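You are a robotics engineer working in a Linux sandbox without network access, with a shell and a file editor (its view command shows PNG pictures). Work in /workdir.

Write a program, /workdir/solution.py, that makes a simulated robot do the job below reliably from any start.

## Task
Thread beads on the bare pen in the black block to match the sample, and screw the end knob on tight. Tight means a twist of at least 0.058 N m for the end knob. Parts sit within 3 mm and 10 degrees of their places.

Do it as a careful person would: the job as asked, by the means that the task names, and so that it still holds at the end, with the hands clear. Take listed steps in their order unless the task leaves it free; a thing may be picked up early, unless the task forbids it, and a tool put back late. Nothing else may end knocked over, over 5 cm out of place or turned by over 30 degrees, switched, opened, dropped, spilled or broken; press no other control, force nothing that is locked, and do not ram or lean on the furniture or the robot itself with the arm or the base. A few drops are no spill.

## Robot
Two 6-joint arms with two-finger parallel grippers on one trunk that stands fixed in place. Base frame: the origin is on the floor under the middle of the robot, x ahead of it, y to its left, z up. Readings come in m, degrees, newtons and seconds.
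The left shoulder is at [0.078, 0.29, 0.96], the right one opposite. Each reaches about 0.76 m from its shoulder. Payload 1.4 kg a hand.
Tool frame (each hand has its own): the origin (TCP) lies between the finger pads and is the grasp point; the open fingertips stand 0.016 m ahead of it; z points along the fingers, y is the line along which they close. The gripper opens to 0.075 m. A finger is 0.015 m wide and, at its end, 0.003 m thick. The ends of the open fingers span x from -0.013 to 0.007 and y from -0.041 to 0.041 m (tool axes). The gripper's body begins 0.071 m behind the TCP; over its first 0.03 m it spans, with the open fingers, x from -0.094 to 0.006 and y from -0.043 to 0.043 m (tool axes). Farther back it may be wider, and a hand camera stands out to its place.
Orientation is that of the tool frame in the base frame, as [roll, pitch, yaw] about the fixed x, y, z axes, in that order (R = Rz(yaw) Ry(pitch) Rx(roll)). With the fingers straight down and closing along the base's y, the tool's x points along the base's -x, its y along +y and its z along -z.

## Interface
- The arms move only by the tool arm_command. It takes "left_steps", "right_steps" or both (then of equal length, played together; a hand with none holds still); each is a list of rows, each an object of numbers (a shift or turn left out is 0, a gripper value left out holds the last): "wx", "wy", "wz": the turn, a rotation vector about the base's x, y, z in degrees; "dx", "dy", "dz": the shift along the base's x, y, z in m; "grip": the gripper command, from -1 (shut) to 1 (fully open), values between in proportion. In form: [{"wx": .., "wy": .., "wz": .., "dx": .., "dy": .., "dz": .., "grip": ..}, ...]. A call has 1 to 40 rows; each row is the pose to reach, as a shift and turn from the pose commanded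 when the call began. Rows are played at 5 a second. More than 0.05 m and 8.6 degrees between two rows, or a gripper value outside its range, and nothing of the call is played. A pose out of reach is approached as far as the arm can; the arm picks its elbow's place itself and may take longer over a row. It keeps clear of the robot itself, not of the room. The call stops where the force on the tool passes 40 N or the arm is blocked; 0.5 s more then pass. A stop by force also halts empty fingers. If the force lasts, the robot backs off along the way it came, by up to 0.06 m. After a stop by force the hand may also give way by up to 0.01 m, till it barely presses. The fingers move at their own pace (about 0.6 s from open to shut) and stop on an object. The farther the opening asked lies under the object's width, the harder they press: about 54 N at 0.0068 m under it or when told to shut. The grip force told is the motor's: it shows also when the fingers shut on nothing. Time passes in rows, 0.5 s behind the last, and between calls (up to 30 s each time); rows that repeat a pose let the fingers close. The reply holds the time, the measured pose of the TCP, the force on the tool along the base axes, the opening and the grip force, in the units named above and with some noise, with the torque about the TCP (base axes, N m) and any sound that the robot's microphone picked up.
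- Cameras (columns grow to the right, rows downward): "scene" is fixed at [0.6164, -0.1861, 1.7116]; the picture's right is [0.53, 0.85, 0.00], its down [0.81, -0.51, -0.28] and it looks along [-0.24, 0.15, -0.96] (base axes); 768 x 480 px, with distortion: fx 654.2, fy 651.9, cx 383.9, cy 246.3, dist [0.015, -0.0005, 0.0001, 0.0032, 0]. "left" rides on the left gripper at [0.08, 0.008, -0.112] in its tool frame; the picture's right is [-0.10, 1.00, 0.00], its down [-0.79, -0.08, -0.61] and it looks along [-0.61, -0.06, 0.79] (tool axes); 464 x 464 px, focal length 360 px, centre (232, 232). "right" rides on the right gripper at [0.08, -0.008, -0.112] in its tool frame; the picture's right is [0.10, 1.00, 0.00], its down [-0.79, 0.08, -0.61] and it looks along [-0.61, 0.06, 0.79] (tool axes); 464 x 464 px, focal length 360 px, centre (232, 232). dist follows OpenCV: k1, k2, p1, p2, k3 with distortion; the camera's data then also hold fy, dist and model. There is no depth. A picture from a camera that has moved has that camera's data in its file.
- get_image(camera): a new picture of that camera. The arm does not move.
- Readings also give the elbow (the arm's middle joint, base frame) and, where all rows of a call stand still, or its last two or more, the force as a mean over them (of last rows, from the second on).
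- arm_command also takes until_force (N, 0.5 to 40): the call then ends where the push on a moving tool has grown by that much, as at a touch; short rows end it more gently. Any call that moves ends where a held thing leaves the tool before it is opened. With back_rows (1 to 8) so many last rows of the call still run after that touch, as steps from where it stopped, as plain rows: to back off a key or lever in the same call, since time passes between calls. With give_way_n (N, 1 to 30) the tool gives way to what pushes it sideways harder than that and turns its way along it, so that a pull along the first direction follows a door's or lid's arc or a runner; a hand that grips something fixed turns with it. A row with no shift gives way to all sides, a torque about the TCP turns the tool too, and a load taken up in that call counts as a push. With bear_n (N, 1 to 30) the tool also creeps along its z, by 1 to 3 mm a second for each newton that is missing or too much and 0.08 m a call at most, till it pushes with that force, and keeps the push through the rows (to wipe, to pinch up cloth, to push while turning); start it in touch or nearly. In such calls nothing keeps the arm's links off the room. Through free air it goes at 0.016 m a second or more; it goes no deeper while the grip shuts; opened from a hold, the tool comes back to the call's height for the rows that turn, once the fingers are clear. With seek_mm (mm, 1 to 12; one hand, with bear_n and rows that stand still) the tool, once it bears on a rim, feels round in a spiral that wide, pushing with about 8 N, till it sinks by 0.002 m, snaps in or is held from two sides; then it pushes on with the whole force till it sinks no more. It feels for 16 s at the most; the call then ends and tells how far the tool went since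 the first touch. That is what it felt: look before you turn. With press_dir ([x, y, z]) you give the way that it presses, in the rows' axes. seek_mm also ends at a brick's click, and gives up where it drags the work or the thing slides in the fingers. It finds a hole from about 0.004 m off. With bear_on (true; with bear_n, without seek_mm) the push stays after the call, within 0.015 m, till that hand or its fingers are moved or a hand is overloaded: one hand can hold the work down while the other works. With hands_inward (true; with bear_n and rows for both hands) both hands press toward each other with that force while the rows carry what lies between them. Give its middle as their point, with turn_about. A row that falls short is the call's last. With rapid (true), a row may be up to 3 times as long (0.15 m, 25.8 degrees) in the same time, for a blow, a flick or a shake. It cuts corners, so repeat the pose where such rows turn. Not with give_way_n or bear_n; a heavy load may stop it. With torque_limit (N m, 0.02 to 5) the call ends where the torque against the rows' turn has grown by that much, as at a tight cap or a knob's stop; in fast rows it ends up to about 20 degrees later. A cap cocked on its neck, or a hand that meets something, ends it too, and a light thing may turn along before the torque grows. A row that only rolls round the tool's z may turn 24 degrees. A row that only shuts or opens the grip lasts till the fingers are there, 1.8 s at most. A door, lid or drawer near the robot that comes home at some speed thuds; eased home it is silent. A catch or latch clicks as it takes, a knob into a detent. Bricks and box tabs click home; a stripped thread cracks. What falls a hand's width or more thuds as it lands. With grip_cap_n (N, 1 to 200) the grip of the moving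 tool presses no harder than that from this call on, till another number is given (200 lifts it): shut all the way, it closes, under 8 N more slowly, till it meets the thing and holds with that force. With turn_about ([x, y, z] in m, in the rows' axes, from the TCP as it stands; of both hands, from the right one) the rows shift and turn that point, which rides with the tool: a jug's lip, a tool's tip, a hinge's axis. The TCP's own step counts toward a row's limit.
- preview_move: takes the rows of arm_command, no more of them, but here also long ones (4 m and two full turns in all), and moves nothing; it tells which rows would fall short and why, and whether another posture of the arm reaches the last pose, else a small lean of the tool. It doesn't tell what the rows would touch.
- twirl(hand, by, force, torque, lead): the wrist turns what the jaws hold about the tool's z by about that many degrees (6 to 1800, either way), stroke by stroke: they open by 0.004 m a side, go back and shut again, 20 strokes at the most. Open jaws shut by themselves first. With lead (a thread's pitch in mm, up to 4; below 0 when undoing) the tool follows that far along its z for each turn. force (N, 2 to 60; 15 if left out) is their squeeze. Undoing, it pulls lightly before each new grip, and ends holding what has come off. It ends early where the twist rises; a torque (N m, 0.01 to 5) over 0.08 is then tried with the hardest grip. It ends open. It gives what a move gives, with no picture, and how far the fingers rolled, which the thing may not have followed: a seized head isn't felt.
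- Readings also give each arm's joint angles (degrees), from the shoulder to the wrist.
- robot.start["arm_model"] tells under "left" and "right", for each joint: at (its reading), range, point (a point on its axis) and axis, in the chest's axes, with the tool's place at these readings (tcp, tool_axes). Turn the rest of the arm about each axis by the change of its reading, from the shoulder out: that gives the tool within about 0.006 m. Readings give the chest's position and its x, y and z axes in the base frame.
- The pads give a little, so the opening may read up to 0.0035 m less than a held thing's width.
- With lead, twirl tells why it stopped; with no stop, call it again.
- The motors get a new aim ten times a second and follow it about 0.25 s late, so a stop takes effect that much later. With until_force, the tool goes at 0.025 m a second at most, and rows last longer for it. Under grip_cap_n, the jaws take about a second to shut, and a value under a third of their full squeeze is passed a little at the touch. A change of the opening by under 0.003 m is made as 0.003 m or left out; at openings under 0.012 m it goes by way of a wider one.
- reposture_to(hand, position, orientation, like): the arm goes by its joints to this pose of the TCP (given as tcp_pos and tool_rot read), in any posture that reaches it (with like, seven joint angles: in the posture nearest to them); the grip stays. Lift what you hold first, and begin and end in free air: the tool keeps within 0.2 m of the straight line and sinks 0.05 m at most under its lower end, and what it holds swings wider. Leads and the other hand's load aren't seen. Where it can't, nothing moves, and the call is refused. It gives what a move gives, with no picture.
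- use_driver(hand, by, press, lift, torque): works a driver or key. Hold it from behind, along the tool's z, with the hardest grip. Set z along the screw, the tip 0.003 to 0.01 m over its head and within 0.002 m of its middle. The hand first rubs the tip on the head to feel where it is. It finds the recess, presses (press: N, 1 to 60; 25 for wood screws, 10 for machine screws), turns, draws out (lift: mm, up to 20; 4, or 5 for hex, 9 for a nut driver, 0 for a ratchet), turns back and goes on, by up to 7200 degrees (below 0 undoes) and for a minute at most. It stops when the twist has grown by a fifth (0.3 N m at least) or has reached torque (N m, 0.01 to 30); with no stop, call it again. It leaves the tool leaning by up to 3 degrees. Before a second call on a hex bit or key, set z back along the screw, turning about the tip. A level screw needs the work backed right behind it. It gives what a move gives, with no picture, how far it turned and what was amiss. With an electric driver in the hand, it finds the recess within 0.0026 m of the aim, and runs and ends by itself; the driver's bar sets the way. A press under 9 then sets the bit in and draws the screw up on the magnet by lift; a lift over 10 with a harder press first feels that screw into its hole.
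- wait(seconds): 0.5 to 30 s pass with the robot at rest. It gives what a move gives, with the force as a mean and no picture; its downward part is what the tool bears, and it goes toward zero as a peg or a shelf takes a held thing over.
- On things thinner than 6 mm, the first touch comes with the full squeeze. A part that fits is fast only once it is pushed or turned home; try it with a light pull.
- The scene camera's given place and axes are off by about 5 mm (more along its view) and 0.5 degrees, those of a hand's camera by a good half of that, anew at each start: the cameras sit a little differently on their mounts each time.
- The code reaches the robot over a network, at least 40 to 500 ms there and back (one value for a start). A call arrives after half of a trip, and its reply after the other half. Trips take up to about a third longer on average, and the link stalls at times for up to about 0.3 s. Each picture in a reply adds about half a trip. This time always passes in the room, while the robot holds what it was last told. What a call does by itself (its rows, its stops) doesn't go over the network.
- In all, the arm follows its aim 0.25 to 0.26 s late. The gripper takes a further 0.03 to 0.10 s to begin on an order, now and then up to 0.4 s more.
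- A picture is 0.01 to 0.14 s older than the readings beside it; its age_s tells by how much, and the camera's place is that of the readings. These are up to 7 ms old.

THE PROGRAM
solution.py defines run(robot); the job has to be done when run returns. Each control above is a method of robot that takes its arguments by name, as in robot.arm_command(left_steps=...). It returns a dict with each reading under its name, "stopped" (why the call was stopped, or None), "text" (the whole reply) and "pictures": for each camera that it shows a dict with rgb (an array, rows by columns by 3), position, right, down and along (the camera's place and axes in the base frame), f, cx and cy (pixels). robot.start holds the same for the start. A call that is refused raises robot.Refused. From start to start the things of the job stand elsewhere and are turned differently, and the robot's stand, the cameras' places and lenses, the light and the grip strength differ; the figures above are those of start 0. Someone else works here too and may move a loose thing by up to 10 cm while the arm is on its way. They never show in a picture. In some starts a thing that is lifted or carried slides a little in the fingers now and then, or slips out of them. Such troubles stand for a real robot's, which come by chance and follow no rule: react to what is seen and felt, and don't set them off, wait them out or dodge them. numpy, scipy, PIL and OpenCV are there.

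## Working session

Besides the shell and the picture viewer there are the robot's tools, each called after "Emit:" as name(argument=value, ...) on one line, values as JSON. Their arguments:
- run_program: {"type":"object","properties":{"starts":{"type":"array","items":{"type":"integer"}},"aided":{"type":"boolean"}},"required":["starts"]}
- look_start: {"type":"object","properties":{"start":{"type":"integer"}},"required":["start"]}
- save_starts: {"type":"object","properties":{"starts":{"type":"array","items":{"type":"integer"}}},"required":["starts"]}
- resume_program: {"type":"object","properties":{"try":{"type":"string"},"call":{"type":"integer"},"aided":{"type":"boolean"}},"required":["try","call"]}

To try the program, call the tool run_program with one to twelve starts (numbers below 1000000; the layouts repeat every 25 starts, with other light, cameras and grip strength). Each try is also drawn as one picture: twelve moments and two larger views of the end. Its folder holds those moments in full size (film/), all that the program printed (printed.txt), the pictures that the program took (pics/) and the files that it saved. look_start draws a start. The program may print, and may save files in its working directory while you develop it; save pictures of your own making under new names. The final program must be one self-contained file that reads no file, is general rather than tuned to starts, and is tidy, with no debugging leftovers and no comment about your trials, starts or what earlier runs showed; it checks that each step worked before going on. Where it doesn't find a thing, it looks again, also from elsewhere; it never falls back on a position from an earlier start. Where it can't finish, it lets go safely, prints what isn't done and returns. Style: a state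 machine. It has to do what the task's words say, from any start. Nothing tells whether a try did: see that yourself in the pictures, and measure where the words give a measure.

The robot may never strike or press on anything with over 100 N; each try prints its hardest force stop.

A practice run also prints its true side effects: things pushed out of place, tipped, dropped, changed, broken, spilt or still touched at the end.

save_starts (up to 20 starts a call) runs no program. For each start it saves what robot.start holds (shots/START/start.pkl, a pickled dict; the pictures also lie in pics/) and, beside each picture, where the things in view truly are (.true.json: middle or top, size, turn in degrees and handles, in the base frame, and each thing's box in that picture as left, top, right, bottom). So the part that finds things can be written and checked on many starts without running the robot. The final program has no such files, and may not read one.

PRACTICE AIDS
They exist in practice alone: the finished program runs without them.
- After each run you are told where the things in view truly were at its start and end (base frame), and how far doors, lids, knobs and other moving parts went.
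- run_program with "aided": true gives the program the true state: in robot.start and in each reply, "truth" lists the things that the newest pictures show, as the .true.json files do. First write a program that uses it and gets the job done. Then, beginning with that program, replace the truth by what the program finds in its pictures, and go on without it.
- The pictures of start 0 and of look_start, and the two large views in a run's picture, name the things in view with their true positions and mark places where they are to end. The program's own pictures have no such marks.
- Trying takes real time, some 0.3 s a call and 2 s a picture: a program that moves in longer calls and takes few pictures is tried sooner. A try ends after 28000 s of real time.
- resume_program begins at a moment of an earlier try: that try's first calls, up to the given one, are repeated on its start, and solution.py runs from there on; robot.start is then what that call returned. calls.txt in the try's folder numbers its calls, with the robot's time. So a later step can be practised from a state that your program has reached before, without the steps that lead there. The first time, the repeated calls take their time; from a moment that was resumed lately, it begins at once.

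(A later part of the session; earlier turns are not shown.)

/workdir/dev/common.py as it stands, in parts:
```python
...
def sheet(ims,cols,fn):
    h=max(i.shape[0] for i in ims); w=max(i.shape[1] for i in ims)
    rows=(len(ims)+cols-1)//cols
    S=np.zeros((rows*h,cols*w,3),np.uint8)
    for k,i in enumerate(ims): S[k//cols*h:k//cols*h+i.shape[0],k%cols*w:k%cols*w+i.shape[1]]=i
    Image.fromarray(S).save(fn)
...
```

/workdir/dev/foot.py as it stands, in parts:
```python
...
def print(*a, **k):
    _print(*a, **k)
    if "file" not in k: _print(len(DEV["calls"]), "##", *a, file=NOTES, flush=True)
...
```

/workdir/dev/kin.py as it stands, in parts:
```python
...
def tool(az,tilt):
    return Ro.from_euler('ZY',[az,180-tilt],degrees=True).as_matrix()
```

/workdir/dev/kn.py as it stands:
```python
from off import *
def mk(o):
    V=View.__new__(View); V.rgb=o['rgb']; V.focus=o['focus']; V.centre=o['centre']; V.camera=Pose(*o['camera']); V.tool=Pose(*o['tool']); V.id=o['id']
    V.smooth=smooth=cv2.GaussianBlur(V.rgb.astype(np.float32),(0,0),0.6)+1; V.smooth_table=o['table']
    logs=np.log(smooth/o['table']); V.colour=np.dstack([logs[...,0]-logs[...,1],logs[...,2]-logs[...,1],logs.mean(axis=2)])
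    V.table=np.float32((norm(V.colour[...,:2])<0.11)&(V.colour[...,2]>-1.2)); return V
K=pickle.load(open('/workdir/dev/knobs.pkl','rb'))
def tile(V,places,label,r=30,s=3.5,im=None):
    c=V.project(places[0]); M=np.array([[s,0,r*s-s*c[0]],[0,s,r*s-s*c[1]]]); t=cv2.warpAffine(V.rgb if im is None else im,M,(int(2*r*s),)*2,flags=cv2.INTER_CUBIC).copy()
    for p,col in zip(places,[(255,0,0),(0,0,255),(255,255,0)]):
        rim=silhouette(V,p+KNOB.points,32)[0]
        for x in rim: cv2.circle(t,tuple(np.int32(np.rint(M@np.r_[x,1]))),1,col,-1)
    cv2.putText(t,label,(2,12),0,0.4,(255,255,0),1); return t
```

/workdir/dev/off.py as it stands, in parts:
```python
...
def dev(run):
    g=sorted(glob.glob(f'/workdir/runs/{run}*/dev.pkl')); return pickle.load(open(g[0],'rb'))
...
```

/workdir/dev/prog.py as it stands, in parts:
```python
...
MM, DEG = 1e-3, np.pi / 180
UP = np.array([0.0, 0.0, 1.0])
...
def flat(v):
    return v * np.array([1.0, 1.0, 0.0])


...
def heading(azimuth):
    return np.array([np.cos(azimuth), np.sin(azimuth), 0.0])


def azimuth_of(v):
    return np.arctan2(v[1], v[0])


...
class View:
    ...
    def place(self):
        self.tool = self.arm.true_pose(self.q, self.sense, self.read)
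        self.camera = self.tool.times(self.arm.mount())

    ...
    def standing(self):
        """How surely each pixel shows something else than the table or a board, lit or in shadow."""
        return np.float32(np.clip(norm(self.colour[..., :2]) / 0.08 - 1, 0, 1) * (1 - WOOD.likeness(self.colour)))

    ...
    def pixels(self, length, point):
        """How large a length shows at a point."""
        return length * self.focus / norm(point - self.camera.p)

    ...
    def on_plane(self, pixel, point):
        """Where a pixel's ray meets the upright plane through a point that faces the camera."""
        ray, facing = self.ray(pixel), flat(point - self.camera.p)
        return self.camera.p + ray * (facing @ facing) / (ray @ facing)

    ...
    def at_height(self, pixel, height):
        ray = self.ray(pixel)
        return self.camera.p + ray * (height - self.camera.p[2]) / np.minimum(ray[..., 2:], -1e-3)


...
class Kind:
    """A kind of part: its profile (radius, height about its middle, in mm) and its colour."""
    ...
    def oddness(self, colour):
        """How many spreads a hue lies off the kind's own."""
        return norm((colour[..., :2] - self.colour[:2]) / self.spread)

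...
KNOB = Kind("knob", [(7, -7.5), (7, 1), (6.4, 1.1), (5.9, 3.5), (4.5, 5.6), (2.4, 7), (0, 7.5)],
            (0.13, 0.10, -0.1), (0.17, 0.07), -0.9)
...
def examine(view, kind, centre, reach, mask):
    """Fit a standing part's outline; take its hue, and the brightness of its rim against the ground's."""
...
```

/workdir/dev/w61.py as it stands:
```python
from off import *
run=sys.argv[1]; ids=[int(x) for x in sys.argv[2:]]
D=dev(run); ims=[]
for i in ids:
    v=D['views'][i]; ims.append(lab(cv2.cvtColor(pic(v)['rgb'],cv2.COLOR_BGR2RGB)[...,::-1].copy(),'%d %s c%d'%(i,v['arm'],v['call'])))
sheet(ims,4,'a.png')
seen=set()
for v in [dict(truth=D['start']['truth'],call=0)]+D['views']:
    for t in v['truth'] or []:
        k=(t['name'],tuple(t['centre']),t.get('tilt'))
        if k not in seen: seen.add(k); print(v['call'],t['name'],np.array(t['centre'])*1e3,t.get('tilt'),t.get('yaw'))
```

View /workdir/dev/a.png

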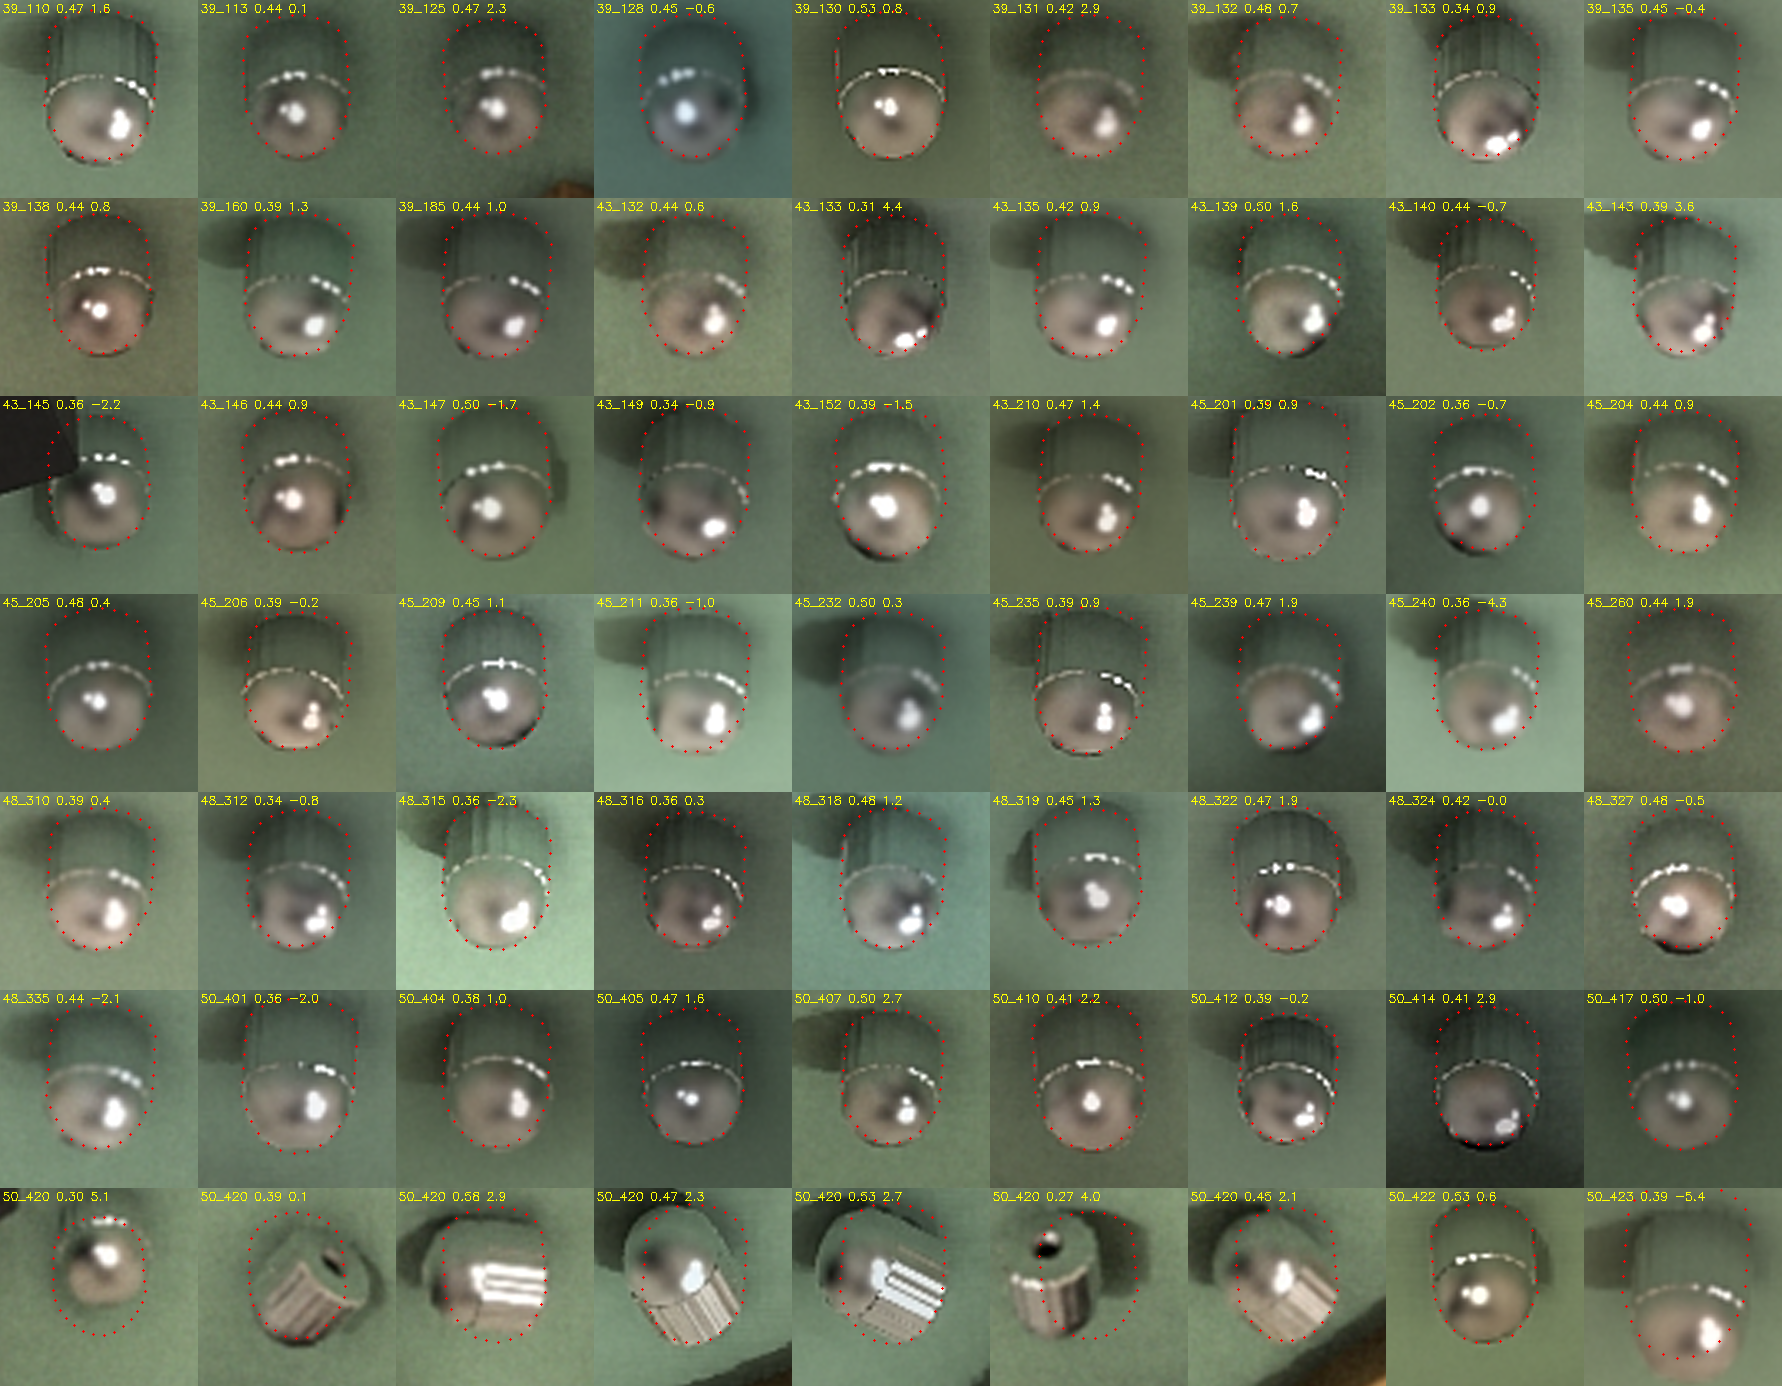

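```bash
cd /workdir/dev; cat > w73.py <<'E'
from kn import *
DOME=Kind("dome",KNOB.profile[1:]/MM,KNOB.colour,KNOB.spread,KNOB.darkest)
def sight(view,kind,place,reach,floor):
    mask=np.maximum(view.standing(),np.maximum(view.mask(kind),floor))
    seen=examine(view,kind,place,view.pixels(reach,place),mask)
    if reach>5*MM: seen=examine(view,kind,view.at_height(seen.pixel,place[2]),3,mask)
    return seen
ims=[]
for o in K:
    if o['k']==0:
        V=mk(o); az=heading(azimuth_of(V.tool.R[:,2]))
        s=sight(V,DOME,o['place'],15*MM,0); e=V.at_height(s.pixel,o['place'][2])
        print(o['run'],'%.2f %.2f'%(s.share,KNOB.oddness(s.colour)),'%.1f %.1f'%((e-o['est'])@az*1e3,(e-o['est'])@np.cross(UP,az)*1e3),o['truth'] and o['truth'].get('tilt'))
        ims.append(tile(V,[e,o['est']][:1],'%s %.2f %.1f'%(o['run'][1:3]+'_'+o['run'][9:],s.share,(e-o['est'])@az*1e3),r=30,s=3.3))
sheet(ims[-27:],9,'a.png')
E
python w73.py | column -c 200
```

```text
bash: column: command not found
Exception ignored on flushing sys.stdout:
BrokenPipeError: [Errno 32] Broken pipe
```

View /workdir/dev/a.png

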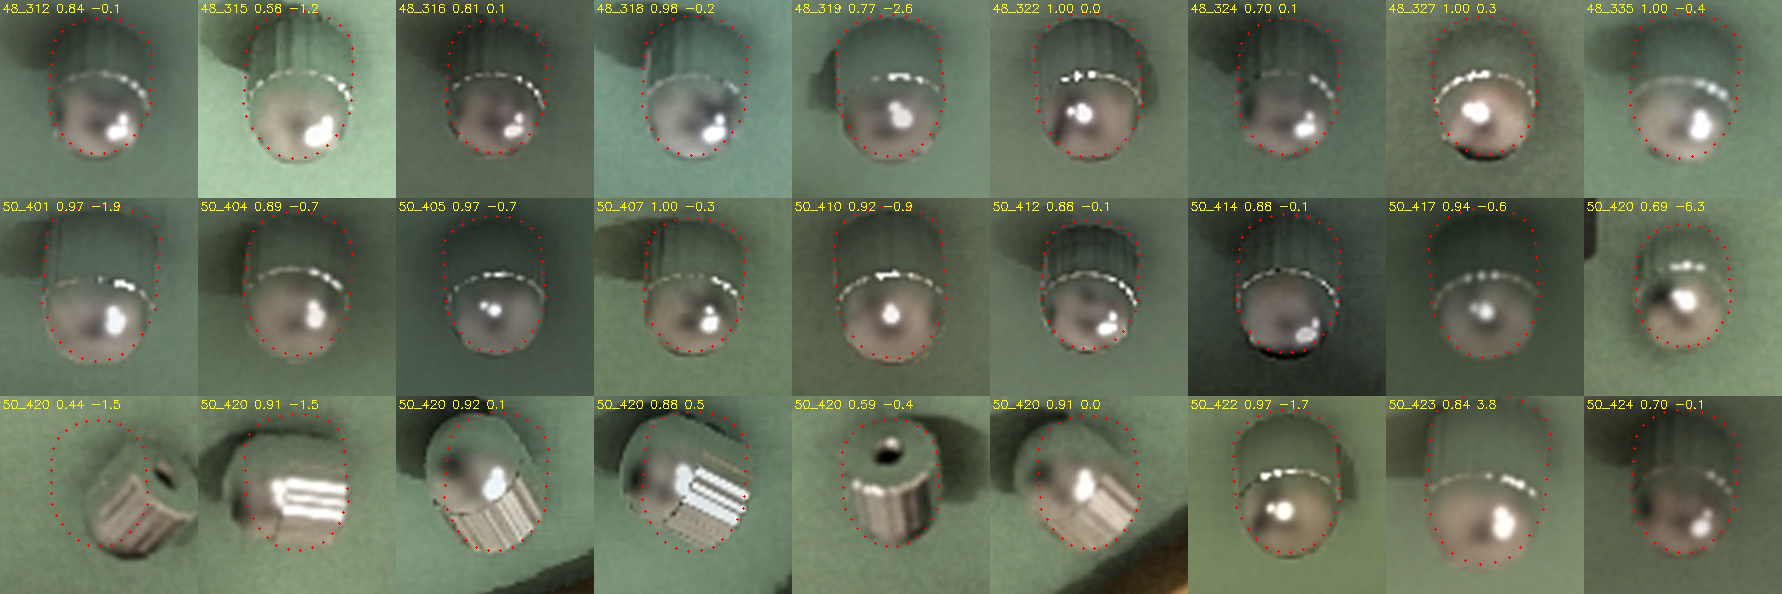

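```bash
cd /workdir/dev; cat > w73.py <<'E'
from kn import *
def sight(view,kind,place,reach,floor):
    mask=np.maximum(view.standing(),np.maximum(view.mask(kind),floor))
    seen=examine(view,kind,place,view.pixels(reach,place),mask)
    if reach>5*MM: seen=examine(view,kind,view.at_height(seen.pixel,place[2]),3,mask)
    return seen
rng=np.random.default_rng(0)
for prof in ([(7,1),(6.4,1.1),(5.9,3.5),(4.5,5.6),(2.4,7),(0,7.5)],[(6.6,1.1),(5.9,3.5),(4.5,5.6),(2.4,7),(0,7.5)],[(6.6,1.5),(5.9,3.5),(4.5,5.6),(2.4,7),(0,7.5)]):
  DOME=Kind("dome",prof,KNOB.colour,KNOB.spread,KNOB.darkest)
  for floor in (0,0.2):
    R=[];C=[]
    for o in K:
        if o['truth'] and o['truth'].get('tilt'): continue
        V=mk(o); az=heading(azimuth_of(V.tool.R[:,2])); sd=np.cross(UP,az)
        if o['k']==0:
            s=sight(V,DOME,o['place'],15*MM,floor); e=V.at_height(s.pixel,o['place'][2]); last=e
            R.append([s.share,KNOB.oddness(s.colour),(e-o['est'])@az*1e3,(e-o['est'])@sd*1e3,(e-o['place'])@az*1e3])
        else:
            p=flat(last)+o['est'][2]*UP
            s=sight(V,DOME,p,3*MM,floor); e=V.on_plane(s.pixel,p)
            C.append([s.share,(e-p)@sd*1e3,(e-p)[2]*1e3])
    R=np.array(R);C=np.array(C)
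    print(prof[0],floor); print(np.percentile(R,[0,5,50,95,100],axis=0).T); print(np.percentile(C,[0,5,50,95,100],axis=0).T)
E
python w73.py
```

```text
(7, 1) 0
[[ 0.56  0.7   0.94  1.    1.  ]
 [ 0.1   0.13  0.31  0.64  0.87]
 [-6.29 -1.83 -0.25  0.34  3.79]
 [-0.63 -0.54  0.01  0.73  1.58]
 [-4.37 -3.34  0.12  2.48  4.57]]
[[ 0.55  0.62  0.88  0.97  1.  ]
 [-1.89 -1.    0.17  1.12  1.67]
 [-1.48 -1.21 -0.47  0.46  0.76]]
(7, 1) 0.2
[[ 0.53  0.66  0.91  1.    1.  ]
 [ 0.11  0.13  0.31  0.64  0.85]
 [-6.3  -1.83 -0.23  0.36  3.95]
 [-0.57 -0.47  0.01  0.71  1.52]
 [-4.28 -2.64  0.11  2.48  4.59]]
[[ 0.53  0.62  0.87  0.95  1.  ]
 [-1.89 -0.88  0.1   0.97  1.77]
 [-1.47 -1.19 -0.42  0.42  0.76]]
(6.6, 1.1) 0
[[ 0.59  0.71  0.92  1.    1.  ]
 [ 0.05  0.14  0.32  0.62  0.79]
 [-6.7  -2.31 -0.53  0.31  3.25]
 [-0.71 -0.56  0.09  0.99  1.84]
 [-4.72 -3.12 -0.22  2.34  4.3 ]]
[[ 0.52  0.65  0.91  1.    1.  ]
 [-1.82 -1.14 -0.    0.99  1.96]
 [-1.5  -1.18 -0.47  0.3   0.76]]
(6.6, 1.1) 0.2
[[ 0.56  0.72  0.91  1.    1.  ]
 [ 0.05  0.14  0.32  0.62  0.8 ]
 [-6.7  -2.27 -0.53  0.27  3.28]
 [-0.71 -0.48  0.08  0.99  1.82]
 [-4.31 -3.12 -0.22  2.49  4.3 ]]
[[ 0.55  0.64  0.89  0.98  1.  ]
 [-2.24 -1.24  0.05  0.95  1.86]
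 [-1.49 -1.18 -0.49  0.29  0.66]]
(6.6, 1.5) 0
[[ 0.59  0.7   0.88  0.99  1.  ]
 [ 0.09  0.12  0.31  0.65  0.8 ]
 [-7.15 -2.71 -0.5   0.35  4.7 ]
 [-0.86 -0.67  0.05  1.05  2.02]
 [-5.46 -3.71 -0.67  2.65  4.6 ]]
[[ 0.59  0.75  0.91  0.99  1.  ]
 [-2.78 -1.47 -0.02  1.16  1.94]
 [-2.81 -1.63 -0.62  0.1   1.16]]
(6.6, 1.5) 0.2
[[ 0.58  0.64  0.86  0.98  0.98]
 [ 0.09  0.12  0.33  0.64  0.81]
 [-7.15 -2.61 -0.72  0.35  2.72]
 [-1.21 -0.69  0.02  1.06  2.01]
 [-4.24 -3.7  -0.79  2.2   4.19]]
[[ 0.61  0.7   0.9   0.97  1.  ]
 [-2.78 -1.42 -0.07  1.17  1.95]
 [-2.81 -1.57 -0.66  0.23  1.08]]
```

```bash
cd /workdir; grep -H "^[a-z_]*: " runs/0[3-5]*_start*/printed.txt | grep -v "sample:\|done:" | sed 's/runs\///; s/\/printed.txt//' | awk -F: '{print $2":"$3}' | sort | uniq -c | sort -rn | head -40; grep -l "align: the fingers do not hold" runs/*/printed.txt; grep -il "thud" runs/*/printed.txt
```

```text
     38 choose: no gold is in view and within reach
     28 pick: the fingers do not hold the gold
     24 pick: the gold is no longer where it was
     23 align: the part does not line up with the rod
     17 pick: the knob is no longer where it was
     16 rake: the gold is out of reach
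     14 set_down: a move is out of the right arm's reach
     13 screw: the left arm stopped
     12 pick: the white is no longer where it was
     11 screw: the right arm stopped
     10 choose: no knob is in view and within reach
      9 pick: the left arm stopped
      9 align: the gold did not go onto the rod
      7 set_down: there is no free spot on the table
      7 recover: the left arm stopped
      7 rake: the purple is out of reach
      7 pick: the fingers do not get to the part
      7 choose: no teal is in view and within reach
      7 choose: no purple is in view and within reach
      7 choose: no pink is in view and within reach
      7 choose: a move is out of the right arm's reach
      6 screw: the knob does not get tight
      6 pick: the pink is no longer where it was
      6 choose: no knob is in view
      6 align: the white did not go onto the rod
      5 pick: the fingers do not hold the knob
      5 align: the pink did not go onto the rod
      4 pick: the teal is no longer where it was
      4 pick: the purple is no longer where it was
      4 pick: the fingers do not hold the purple
      4 choose: no gold is in view
      3 pick: the right arm stopped
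      3 pick: the fingers do not hold the white
      3 choose: no white is in view and within reach
      3 align: the right camera does not show the white over the rod
      3 align: the right camera does not show the knob over the rod
      3 align: the knob did not go onto the rod
      3 _choose: no gold is in view and within reach
      2 pick: the fingertips meet something at another height than the part's foot
      2 pick: the fingertips do not meet the table
runs/027_start106/printed.txt
runs/029_start106/printed.txt
runs/032_start101/printed.txt
runs/048_start312/printed.txt
```

```bash
cd /workdir; awk 'f{print} /teal is on/{f=1}' runs/050_start417/notes.txt | cut -c1-150 | head -90
```

```text
257   chose [640.9  51.  744. ] left -30.000000000000004 40.0 34.800000000000004
260   sight 84 gold [642.1  50.  744. ] 1.00 0.03 [1.2 1.9]
261     land [ 0.2  2.  -1.4] [0.6 1.8 0. ]
262     land [-0.2  0.6 -2. ] [0.4 0.4 0. ]
263     touch 0.41 742.6 [-3.4, 1.4, 3.3]
264     touch 0.51 740.8 [-0.8, -1.0, 2.7]
265     touch 0.18 738.2 [0.5, -0.4, 3.4]
266   sight 85 gold [640.8  50.4 742.2] 0.81 0.53 [-2.8 -3. ]
267     land [-3.3  0.  -6.9] [-1.1 -0.7  0. ]
268     land [-4.8  0.9 -6.2] [-2.8  0.1  0. ]
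269     land [-4.4  0.7 -7.4] [-2.1 -0.1  0. ]
270     land [-5.4  0.6 -7.2] [-3.1 -0.2  0. ]
271     land [-5.2  1.4 -7.5] [-2.9  0.6  0. ]
272     land [-5.5  1.7 -8.1] [-2.9  0.8  0. ]
273 ## pick: the left arm stopped: it fell short
300   chose [641.2  51.3 744. ] left -29.99999999999999 40.0 34.800000000000004
304   sight 96 gold [641.4  52.  744. ] 1.00 0.04 [ 1.2 -0.7]
305     land [ 0.7  3.4 -3.1] [1.6 3.1 0. ]
306     land [-0.4 -0.1 -0.5] [-0.2 -0.1  0. ]
307     land [-0.5  0.2 -2.2] [ 0.2 -0.1  0. ]
308     touch 0.30 744.1 [-2.8, 0.5, 2.8]
309     touch 0.21 742.9 [3.2, 0.2, 2.0]
310   sight 97 gold [634.1  61.6 746.9] 0.92 0.63 [-2.3 -7.2]
311     land [-2.2  1.3 -6.3] [-0.2  0.6  0. ]
312     land [-3.5  1.3 -5.5] [-1.8  0.7  0. ]
313     land [-4.   0.8 -5.2] [-2.3  0.3  0. ]
314     land [-4.6  1.2 -5.4] [-2.9  0.6  0. ]
315     land [-4.8  0.9 -6.4] [-2.8  0.2  0. ]
316     land [-4.8  0.5 -6.6] [-2.7 -0.2  0. ]
317     land [-4.7  0.8 -7.1] [-2.5  0.   0. ]
317 ## pick: the fingers do not get to the part
344   chose [642.2  49.9 744. ] right 34.99999999999999 54.0 24.800000000000004
346   sight 108 gold [644.  54. 744.] 1.00 0.40 [-1.2  4.8]
347     land [-0.9 -1.7 -4.1] [ 0.1 -1.2  0. ]
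348     land [ 0.5 -0.2 -3.2] [1.3 0.2 0. ]
349     land [-0.3  0.1  1.5] [-0.7 -0.1  0. ]
350     land [-1.3  0.9 -3. ] [-0.5  1.3  0. ]
351     land [-1.5  0.9 -1.5] [-1.   1.1  0. ]
352     touch -0.37 744.8 [-8.3, -4.3, 5.9]
353   sight 109 gold [635.8  35.5 744. ] 0.92 0.67 [ 3.4 -4.8]
354     land [-3.   0.5 -5.7] [-1.4  1.3  0. ]
355     land [-3.2  0.9 -6.2] [-1.4  1.8  0. ]
356     land [-2.8  1.5 -5.2] [-1.3  2.2  0. ]
357     land [-1.9  1.8 -5. ] [-0.5  2.5  0. ]
358     land [-0.3  2.3 -3.5] [0.7 2.8 0. ]
359     land [-1.8  1.8 -4.7] [-0.5  2.4  0. ]
360     land [-1.6  2.1 -3.8] [-0.5  2.6  0. ]
360 ## pick: the fingers do not get to the part
387   chose [641.8  51.5 744. ] left -30.000000000000004 40.0 34.800000000000004
392   sight 120 gold [641.6  51.5 744. ] 1.00 0.11 [-0.3 -0.2]
393     land [ 1.   2.8 -3.5] [2.  2.4 0. ]
394     land [-1.2  0.9  0.2] [-1.2  0.9  0. ]
395     land [-0.7  0.1 -1.9] [-0.1 -0.1  0. ]
396     touch 0.35 743.5 [-3.2, 1.5, 2.9]
397     touch -0.04 742.3 [1.2, -0.5, 2.9]
398   sight 121 gold [635.4  60.5 746.3] 0.86 0.69 [-1.3 -7.1]
399     land [-2.1  1.4 -6.1] [-0.1  0.7  0. ]
400     land [-3.   0.5 -5.6] [-1.2 -0.1  0. ]
401     land [-3.2 -0.  -6.2] [-1.2 -0.7  0. ]
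402     land [-5.2  0.6 -5.3] [-3.5 -0.   0. ]
403     land [-4.7  1.4 -5.6] [-2.9  0.8  0. ]
404     land [-5.   1.7 -5.8] [-3.1  1.   0. ]
405     land [-4.7  1.  -6.1] [-2.8  0.3  0. ]
405 ## pick: the fingers do not get to the part
431   chose [642.2  50.7 744. ] left -30.000000000000004 40.0 24.800000000000004
435   sight 132 gold [642.7  50.7 744. ] 1.00 0.10 [0.9 0.3]
436     land [ 0.5  2.9 -2.1] [1.1 2.6 0. ]
437     land [-0.6  0.  -2.4] [ 0.2 -0.3  0. ]
438     touch 1.00 739.8 [-7.6, 2.2, 2.6]
439     touch 0.64 738.5 [-3.9, 0.7, 2.5]
440     touch 0.92 738.5 [-0.3, 0.1, 4.1]
441   sight 133 gold [642.3  50.4 742.5] 0.83 0.64 [-1.5 -1.7]
442     land [-0.3 -1.1 -1.6] [ 0.3 -1.3  0. ]
443     land [-0.8  0.2 -2. ] [-0.1 -0.   0. ]
444     land [-1.   1.1 -1. ] [-0.6  1.   0. ]
445     land [-0.4 -0.   0.1] [-0.5  0.   0. ]
447   thread -30.000000000000004 -126.6529127196088 1.6280428303968688 0.2769201887033483
451     land [ 0.6  2.2 -0.1] [0.6 2.2 0. ]
453    136 part [-1.1  0.4  1.8] [-0.2  0.1 -0.4] 0.92 0.94
453   seated 134 teal [-4.3  1.5  1.7] 0.98
453    136 rod 4.2 0.107
453   seated 135 teal [-1.5 -0.9 -3.2] 0.82
453    135 rod -1.3 0.107
453   miss 3.99 [-2.5  1.6  4. ]
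454     land [ 1.9 -0.   0.3] [ 1.9 -0.   0. ]
455     land [-1.4  0.8 -0.6] [-1.4  0.7  0. ]
456     land [-0.7  0.1 -0.8] [-0.7  0.1  0. ]
457     land [ 0.6 -1.3  0.2] [ 0.6 -1.3  0. ]
458     land [ 0.1  0.2 -0.5] [0.1 0.1 0. ]
460    138 part [-1.   0.4  1.4] [-0.4  0.1 -0.2] 0.90 0.94
```

```bash
cd /workdir/dev; python w61.py 050_start417 84 85 96 97 108 109 132 133 | grep -i "gold\|block" | head -20; cat ../src/b_arm.py
```

```text
0 gold spacer bead [494. 131. 744.] 0 -143.0
0 pen block [561.  60. 764.] 0 -90.0
12 gold spacer bead [645.  54. 744.] 0 49.0
77 gold spacer bead [559.  61. 938.] 0 152.0
79 gold spacer bead [562.  61. 910.] 0 152.0
83 gold spacer bead [561.  60. 910.] 0 152.0
91 gold spacer bead [562.  60. 910.] 0 152.0
97 gold spacer bead [560.  61. 824.] 1 151.0
160 gold spacer bead [559.  61. 824.] 2 152.0
220 gold spacer bead [560.  62. 824.] 2 152.0
257 gold spacer bead [559.  62. 824.] 2 152.0
368 gold spacer bead [558.  62. 824.] 2 152.0
368 pen block [560.  61. 764.] 0 -90.0
450 gold spacer bead [560.  63. 933.] 1 46.0
452 gold spacer bead [560.  59. 910.] 0 46.0
453 gold spacer bead [560.  60. 910.] 0 46.0
459 gold spacer bead [558.  63. 910.] 0 46.0
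465 gold spacer bead [557.  64. 887.] 2 46.0
503 gold spacer bead [559.  62. 835.] 1 152.0
503 gold spacer bead [559.  63. 898.] 1 46.0
# ---------------------------------------------------------------- arms

# Balls (x, y, z, radius in the tool frame) that cover the hand; a finger's y counts from its pad.
FINGER_BALLS = np.array([[3, 1.5, 14, 2], [-5, 1.5, 14, 2], [1, 3, 4, 3.5], [-9, 3, 4, 3.5],
                         [0, 5, -8, 5], [-15, 5, -8, 5], [-2, 8, -24, 8], [-23, 8, -24, 8],
                         [-7, 14, -50, 14], [-38, 14, -50, 14]]) * MM
BODY_BALLS = np.array([*product((-9, -32, -56, -79), (-28, 0, 28), [-86], [18]), (-44, 0, -130, 35),
                       (-44, 0, -175, 35), (20, 0, -135, 10), (50, 0, -127, 10)]) * MM
CAMERA_BALLS = np.array([*product((-10.5, 10.5), (-10.5, 10.5), (-22, -3), [3]), (0, 0, -12, 13)]) * MM   # its own frame
FINGER_END = np.array([*product((-6, 5.5), (0, 2), [16.5]), *product((-21, 2.5), (0, 8.5), [-4])]) * MM
FINGERS = 2 * len(FINGER_BALLS)
HAND = FINGERS + len(BODY_BALLS) + len(CAMERA_BALLS)
GAZE = np.array([-0.375, 0, 0.927])        # the middle of a hand camera's free view, tool frame


class Arm:
    """One arm: its kinematics, its calibration and its latest readings."""

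    JOINTS = [0, 1, 3, 4, 5, 6]
    SQUARE = np.array([0, 0, 90, 90, 90, 0]) * DEG       # upper arm up, forearm level, hand down
    STRAIGHT = 15 * DEG                                  # the elbow of the stretched arm
    DRAG = np.array([0.3, 0.63, 0.6, 0.42, 0.35, 0.42]) * DEG       # a joint trails its aim by this
    PLAY = -np.array([0.17, 0.03, 0.01, 0.02, 0.07, 0.04]) * DEG    # and a link its motor by this
    STIFFNESS = np.array([80, 80, 80, 40, 25, 25])                  # of the motors, N m per radian
    # Calibration: joint offsets, sag per N m, base shift, base tilt, camera turn.
    EXPECTED = np.r_[np.zeros(6), np.array([0, 0.06, 0, 0.4, 1, 1]) * DEG, np.zeros(8)]
    SPREAD = np.r_[np.array([1, 1, 1, 3, 3, 3, 0.001, 0.06, 0.04, 0.15, 0.4, 0.5]) * DEG,
                   np.array([15, 8, 8]) * MM, np.array([0.5, 1, 0.3, 0.3, 0.3]) * DEG]

    def __init__(self, name, start):
        model, chest = start["arm_model"][name], np.array(start["chest position"])
        self.name = name
        self.inward = -1 if name == "left" else 1
        self.rest = np.radians(model["at"])[self.JOINTS]
        self.limits = np.radians(model["range"])[self.JOINTS]
        self.pivots = np.array(model["point"])[self.JOINTS] + chest
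        self.axes = unit(np.array(model["axis"])[self.JOINTS])
        self.tool = Pose(model["tcp"] + chest, turn(turn_between(np.eye(3), np.transpose(model["tool_axes"]))))
        pivots, _, tool = self.chain(self.SQUARE)
        wrist = np.r_[pivots[5, :2], pivots[4, 2]]
        self.base = pivots[0]
        self.links = np.diff(np.vstack([pivots[:4], wrist])[:, [2, 0]], axis=0) @ [1, 1j]
        self.wrist = tool.local(wrist)
        self.errors = self.EXPECTED.copy()
        self.q, self.sense = self.rest, np.zeros(6)
        self.update(start)
        self.aim, self.landed = self.q, False
        self.table_colour = None
        self.given_mount = self.read.inverse().times(given_camera(start["pictures"][name]))
        self.tips = self.given_mount.local(CORNER)         # the fingertips, in the camera's frame

    def update(self, reply, aims=()):
        """Take new readings; the aims on the way there tell on which side each joint's play lies."""
        axes = Rotation.from_euler("xyz", reply[self.name + "_tool_rot"], degrees=True).as_matrix()
        self.read = Pose(np.array(reply[self.name + "_tcp_pos"]), axes)
        self.width = reply[self.name + "_gripper_width"]
        q = self.joints(self.read)
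        if q is None or q[2] < self.STRAIGHT + 5 * DEG:
            q = np.radians(reply[self.name + "_joint angles"])[self.JOINTS]
        for aim, slack in [(aim, 2 * self.DRAG) for aim in aims] + [(q, 0)]:
            dragged = np.clip(self.q, aim - slack, aim + slack)
            self.q, self.sense = dragged, np.clip(self.sense + (dragged - self.q) / (0.17 * DEG), -1, 1)

    def chain(self, q):
        """The joints' pivots and axes and the tool's pose at joint angles q."""
        frame, pivots, axes = Pose(np.zeros(3), np.eye(3)), [], []
        for pivot, axis, angle in zip(self.pivots, self.axes, q - self.rest):
            pivots.append(frame.at(pivot))
            axes.append(frame.R @ axis)
            step = turn(axis * angle)
            frame = frame.times(Pose(pivot - step @ pivot, step))
        return np.array(pivots), np.array(axes), frame.times(self.tool)

    def joints(self, pose):
        """The joint angles of a read pose, or None if the arm cannot stretch to it."""
        wrist = pose.at(self.wrist) - self.base
        yaw = azimuth_of(wrist)
        axes = turn(-UP * yaw) @ pose.R * [-1, 1, -1]
        pitch, swing, roll = Rotation.from_matrix(axes).as_euler("YXZ")
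        shoulder, upper, fore, drop = self.links        # in the arm's plane: up + i * outward
        reach = wrist[2] + 1j * norm(wrist[:2]) - shoulder - drop * np.exp(1j * pitch)
        bend = (abs(reach) ** 2 - abs(upper) ** 2 - abs(fore) ** 2) / (2 * abs(upper) * abs(fore))
        if abs(bend) > 1:
            return None
        elbow = np.arccos(bend) - np.angle(fore / upper)
        lift = np.angle(reach / (upper + fore * np.exp(1j * elbow)))
        side = self.inward
        return self.SQUARE + wrap(np.array([side * yaw, lift, elbow, pitch - lift - elbow, -side * swing, -side * roll]))

    def gravity(self, q):
        """The weight's torque on each joint."""
        pivots, axes, tool = self.chain(q)
        centres = np.array([(pivots[1] + pivots[2]) / 2, (pivots[2] + pivots[3]) / 2,
                            pivots[4], pivots[5], tool.at([-0.04, 0, -0.1])])
        weights = np.triu(np.tile([13.7, 9.8, 4.4, 3.9, 6.9], (6, 1)), -1)
        return np.einsum("jk,jki,ji->j", weights, np.cross(UP, centres - pivots[:, None]), axes)

    def deflection(self, load):
        return self.errors[:6] + self.errors[6:12] * load

    def footing(self):
        tilt = turn(np.r_[self.errors[15:17], 0])
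        return Pose(self.base - tilt @ self.base + self.errors[12:15], tilt)

    def mount(self):
        """The camera's true pose in the tool frame."""
        axes = turn(self.errors[17:20]) @ self.given_mount.R
        return Pose(CORNER - axes @ self.tips, axes)

    def true_pose(self, q, sense=0, read=None):
        """Where the tool truly is at joint readings q; a read pose adds its finer digits."""
        pose = self.footing().times(self.chain(q + self.deflection(self.gravity(q)) + self.PLAY * sense)[2])
        return pose if read is None else pose.times(self.chain(q)[2].inverse().times(read))

    @property
    def pose(self):
        return self.true_pose(self.q, self.sense, self.read)

    def twists(self, view):
        """How each calibration error shifts (rows 0-2) and turns (rows 3-5) a view's camera."""
        pivots, axes, _ = self.chain(view.q)
        eye = view.camera.p
        joints = np.c_[np.cross(axes, eye - pivots), axes].T
        tilt = np.r_[-skew(eye - self.base), np.eye(3)][:, :2]
        mount = np.r_[-skew(eye - view.tool.at(CORNER)), np.eye(3)] @ view.tool.R
        return np.c_[joints, joints * self.gravity(view.q), np.eye(6, 3), tilt, mount]

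    def solve(self, pose, spare=4 * DEG):
        """The joint readings that give a true pose, or None if it is not well within reach."""
        q = self.joints(self.footing().inverse().times(pose))
        if q is None:
            return None
        q = q - self.deflection(self.gravity(q))
        inside = np.all((q > self.limits[:, 0] + spare) & (q < self.limits[:, 1] - spare))
        return q if inside and q[2] > self.STRAIGHT + 5 * DEG + spare else None

    def change(self, shift):
        """The change of the joints that shifts the tool a little."""
        start, q = self.chain(self.q)[2], self.q
        for _ in range(3):
            pivots, axes, tool = self.chain(q)
            miss = np.r_[start.p + shift - tool.p, turn_between(tool.R, start.R)]
            q = q + damped(np.c_[np.cross(axes, tool.p - pivots), axes].T, miss, 2e-4)
        return q - self.q

    def push(self, force):
        """How far the aim has to lead the joints for the tool to push with a force."""
        pivots, axes, tool = self.chain(self.q)
        return np.cross(axes, tool.p - pivots) @ force / self.STIFFNESS

    def run_up(self, q):
        """A change that moves every joint but the last, and lifts the fingertips straight up."""
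        pivots, axes, tool = self.chain(q)
        levers, wrist = np.cross(axes, tool.at(CORNER) - pivots).T, np.array([-3, 3.7, 0]) * DEG
        return np.r_[damped(levers[:, :3], 22 * MM * UP - levers[:, 3:] @ wrist, 5e-4), wrist]

    def fall(self, offset):
        """How a point of the tool moves per radian of the shoulder."""
        return (self.true_pose(self.q + 0.01 * np.eye(6)[1]).at(offset) - self.true_pose(self.q).at(offset)) / 0.01

    def crossing(self, offset, height):
        """Where a point of the tool passes a height if only the shoulder turns."""
        point, fall = self.pose.at(offset), self.fall(offset)
        return point + fall * (height - point[2]) / fall[2]

    def balls(self, q, width):
        """Balls (x, y, z, radius) that cover the arm, the fingers first."""
        pivots, axes, tool = self.chain(q + self.deflection(self.gravity(q)))
        finger = FINGER_BALLS + [0, width / 2, 0, 0]
        camera = np.c_[self.given_mount.at(CAMERA_BALLS[:, :3]), CAMERA_BALLS[:, 3]]
        hand = np.vstack([finger, finger * [1, -1, 1, 1], BODY_BALLS, camera])
        centres = np.vstack([tool.at(hand[:, :3]), tool.at(self.wrist) - 0.07 * axes[4],
                             np.linspace(pivots[3], pivots[2], 7), np.linspace(pivots[2], pivots[1], 6)[1:]])
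        return np.c_[self.footing().at(centres), np.r_[hand[:, 3], np.full(len(centres) - len(hand), 0.04)]]

    def bearing(self, point):
        return azimuth_of(point - self.base)

    def distance(self, point):
        return norm(flat(point - self.base))

    def home(self, bearing=-5 * DEG):
        """A high pose near the shoulder; bearings count toward the other arm."""
        azimuth = bearing * self.inward
        return hand_pose(flat(self.base) + 0.22 * heading(azimuth) + (CRUISE + 0.06) * UP, azimuth, 15 * DEG)

    def perch(self, bearing):
        """A pose so high that the other arm can work under it."""
        azimuth = bearing * self.inward
        return hand_pose(flat(self.base) + 0.38 * heading(azimuth) + (TABLE + 0.56) * UP, azimuth, 70 * DEG)

    def facing(self, target, azimuth, tilt, distance):
        """A pose whose camera sees a target from a distance, just past the fingertips."""
        return hand_pose(target, azimuth, tilt, offset=self.given_mount.p + distance * GAZE)


def given_camera(picture):
    return Pose(np.array(picture["position"]), np.c_[picture["right"], picture["down"], picture["along"]])
```

View /workdir/dev/a.png

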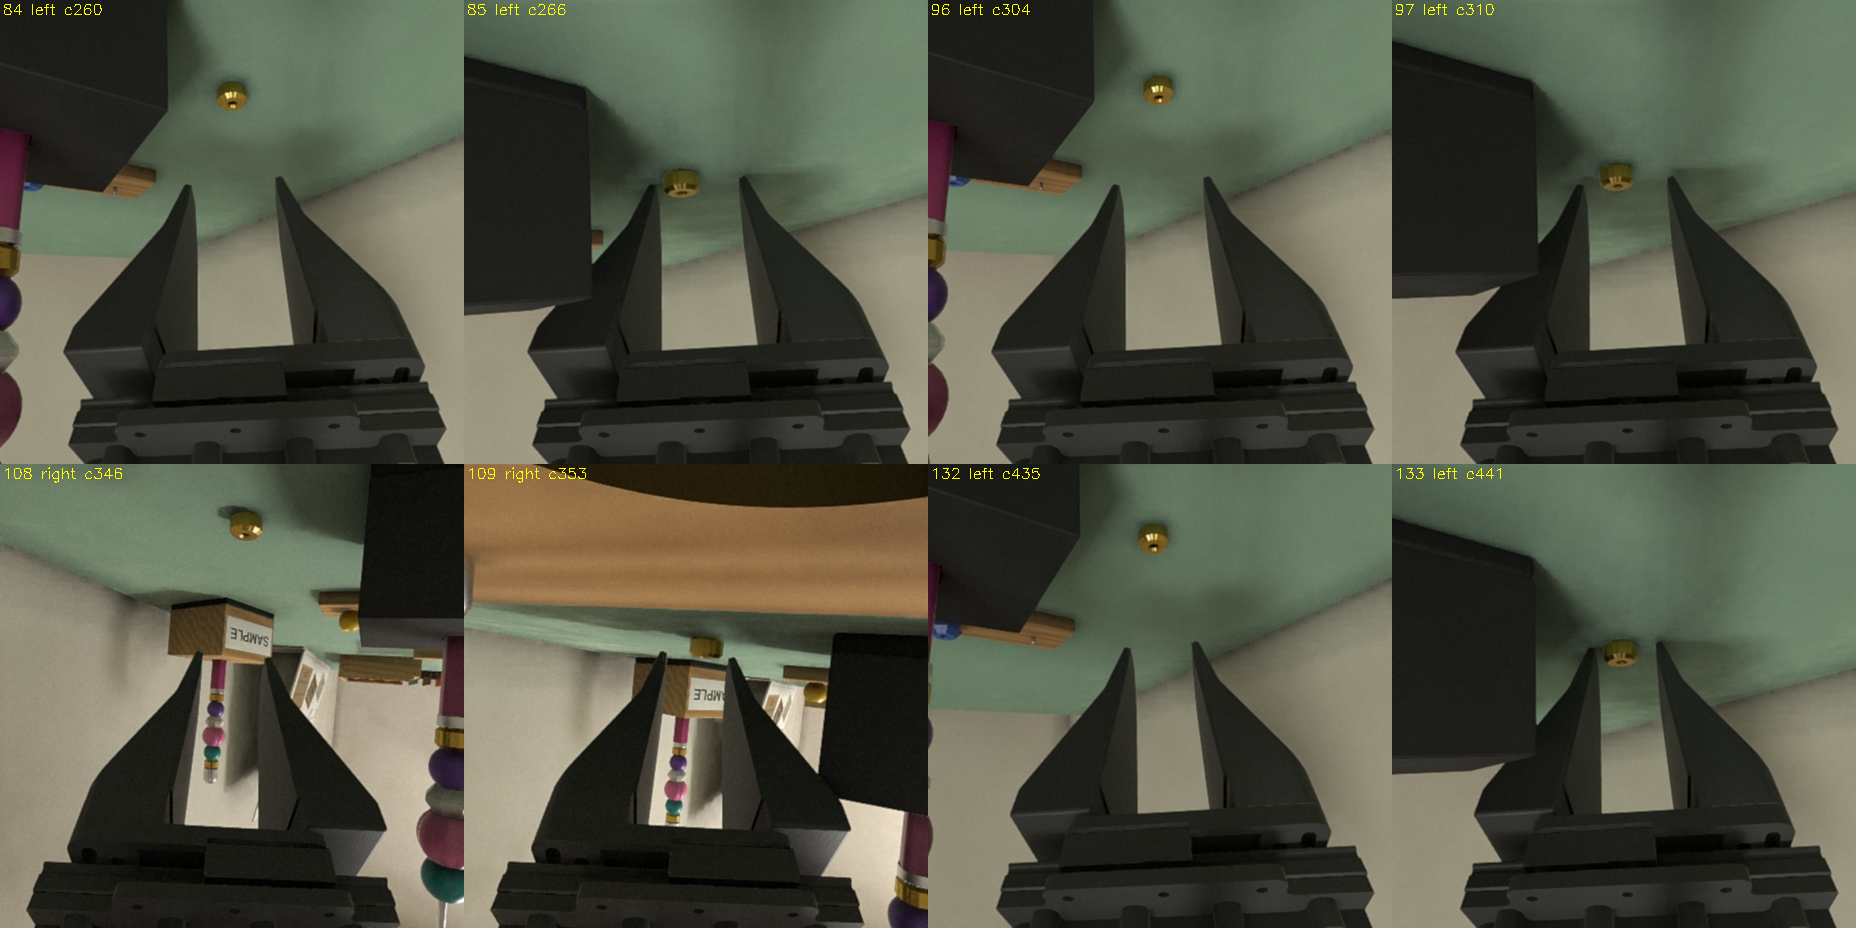

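```bash
cd /workdir; for r in 027_start106 029_start106 032_start101; do echo == $r; f=runs/$r/notes.txt; [ -f $f ] || f=runs/$r/printed.txt; grep -B12 -A2 "align: the fingers do not hold" $f | cut -c1-140 | head -18; done; python - <<'E'
import sys; sys.path.insert(0,'dev')
from off import *
D=dev('050_start424')
w=[(i+1,c[2]['left_gripper_width'],c[2]['right_gripper_width']) for i,c in enumerate(D['calls']) if c[0]!='get_image' and i<300]
l=None
for i,a,b in w:
    k=(round(a*1e3),round(b*1e3))
    if k!=l: print(i,a*1e3,b*1e3,end=' | ')
    l=k
E
grep " part " runs/050_start424/notes.txt | cut -c1-100
```

```text
== 027_start106
== 029_start106
== 032_start101
1 75.1 75.1 | 67 75.1 35.1 | 76 75.1 12.5 | 90 75.1 24.6 | 94 75.1 37.699999999999996 | 100 75.1 37.400000000000006 | 103 75.1 37.699999999999996 | 104 75.1 15.4 | 122 75.1 27.3 | 126 75.1 38.3 | 135 75.1 16.5 | 151 75.1 28.400000000000002 | 155 75.1 42.6 | 160 75.1 42.3 | 163 75.1 42.6 | 164 75.1 20.299999999999997 | 186 75.1 32.5 | 190 75.1 37.400000000000006 | 199 75.1 15.4 | 216 75.1 27.3 | 220 75.1 34.5 | 229 75.1 12.8 | 244 75.1 24.6 | 248 75.1 34.8 | 253 75.1 34.5 | 256 75.1 34.8 | 257 75.1 12.8 | 259 75.1 12.5 | 272 75.1 12.8 | 277 75.1 24.6 | 281 75.1 33.6 | 284 75.1 13.0 | 286 75.1 12.5 | 292 75.1 33.6 | 295 75.1 13.299999999999999 | 83    32 part [0.5 0.3 0.9] [-0.6 -0.3 -0.5] 1.00 0.86
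87    34 part [0.3 0.2 0.9] [-0.5 -0.3 -0.4] 1.00 0.91
111    40 part [0.3 0.2 1. ] [-0.3 -0.2 -0. ] 0.97 1.00
119    42 part [0.3 0.2 0.9] [-0.3 -0.2 -0.2] 0.97 1.00
142    48 part [0.2 0.1 0.8] [ 0.3  0.1 -0.8] 0.95 1.00
148    50 part [0.4 0.2 0.9] [ 0.1  0.1 -1. ] 0.94 1.00
171    56 part [-0.  -0.   0.6] [ 1.3  0.7 -1.2] 0.81 1.00
180    58 part [-2.2 -1.1  4.9] [ 2.9  1.5 -6.1] 0.82 0.76
183    60 part [-2.2 -1.1  5.1] [ 2.7  1.4 -6.3] 0.84 0.74
206    66 part [0.1 0.1 1. ] [ 0.2  0.1 -0.4] 0.93 0.94
213    68 part [0.2 0.1 0.6] [ 0.2  0.1 -0.4] 0.93 0.94
236    74 part [0.5 0.2 1.1] [-0.5 -0.2 -0.7] 0.96 0.86
241    76 part [0.7 0.3 0.8] [-0.5 -0.2 -0.7] 0.98 0.97
264    82 part [0.7 0.4 0.9] [ 0.1  0.  -0.8] 0.98 0.95
267    84 part [0.4 0.2 0.6] [ 0.1  0.  -0.6] 0.96 0.86
271    86 part [0.4 0.2 0.4] [ 0.3  0.1 -0.7] 0.96 0.89
```

```bash
cd /workdir; for r in 027_start106 029_start106 032_start101; do echo == $r; grep -B7 -A3 "align: the fingers do not hold" runs/$r/printed.txt | cut -c1-140 | head -14; done; cd dev; python - <<'E'
from off import *
# all width changes while a part is held (full grip) in recent runs
import os
for d in sorted(glob.glob('/workdir/runs/0[2-5]*_start*')):
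    run=d.split('/')[-1]
    if int(run[:3])<27 or not os.path.exists(d+'/dev.pkl'): continue
    try: D=dev(run)
    except Exception: continue
    st={'left':None,'right':None}
    for i,(fn,k,r) in enumerate(D['calls']):
        if fn=='get_image': continue
        for n in st:
            w=r.get(n+'_gripper_width')
            if w is None: continue
            rows=k.get(n+'_steps')
            if rows and 'grip' in rows[0]:
                st[n]=w if rows[0]['grip']==-1 and w>0.005 else None
            elif st[n] is not None and abs(w-st[n])>0.0012:
                print(run,i+1,n,'%.1f -> %.1f z %.3f'%(st[n]*1e3,w*1e3,r[n+'_tcp_pos'][2])); st[n]=w if w>0.005 else None
E
```

```text
== 027_start106
== 029_start106
== 032_start101
039_start135 649 left 12.9 -> 0.0 z 0.912
043_start135 794 left 12.9 -> 11.3 z 0.911
043_start135 796 left 10.9 -> 0.8 z 0.914
043_start135 909 left 12.9 -> 11.3 z 0.911
043_start135 911 left 10.9 -> 0.8 z 0.914
043_start135 945 left 12.9 -> 0.0 z 0.914
043_start140 690 right 12.2 -> 0.0 z 0.920
043_start140 724 right 11.5 -> 0.4 z 0.921
043_start140 755 right 12.6 -> 0.7 z 0.920
043_start140 789 right 12.2 -> 0.0 z 0.920
043_start140 847 right 12.2 -> 0.0 z 0.919
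043_start140 881 right 12.2 -> 0.4 z 0.920
043_start140 912 right 11.5 -> 0.0 z 0.921
043_start149 660 right 11.7 -> 0.9 z 0.922
043_start149 718 right 12.3 -> 0.0 z 0.920
043_start149 775 right 12.0 -> 0.0 z 0.922
043_start210 679 left 13.0 -> 11.6 z 0.910
043_start210 739 left 13.1 -> 0.0 z 0.916
043_start210 774 left 13.0 -> 0.6 z 0.915
043_start210 859 left 12.6 -> 0.0 z 0.917
043_start210 919 left 13.0 -> 0.0 z 0.916
043_start210 955 left 12.6 -> 0.0 z 0.917
043_start210 989 left 12.6 -> 0.0 z 0.916
048_start310 806 left 12.5 -> 0.0 z 0.912
048_start335 1031 left 12.4 -> 0.0 z 0.916
```

```bash
cd /workdir; for r in 027_start106 029_start106 032_start101; do echo == $r; grep -a -n "do not hold" runs/$r/printed.txt | cut -c1-140 | head -4; ls runs/$r; done
```

```text
== 027_start106
calls.txt
dev.pkl
film
film.png
pics
printed.txt
solution.py
== 029_start106
11:screw: the fingers do not hold the knob
calls.txt
dev.pkl
film
film.png
notes.txt
pics
printed.txt
solution.py
== 032_start101
calls.txt
dev.pkl
film
film.png
notes.txt
pics
printed.txt
solution.py
```

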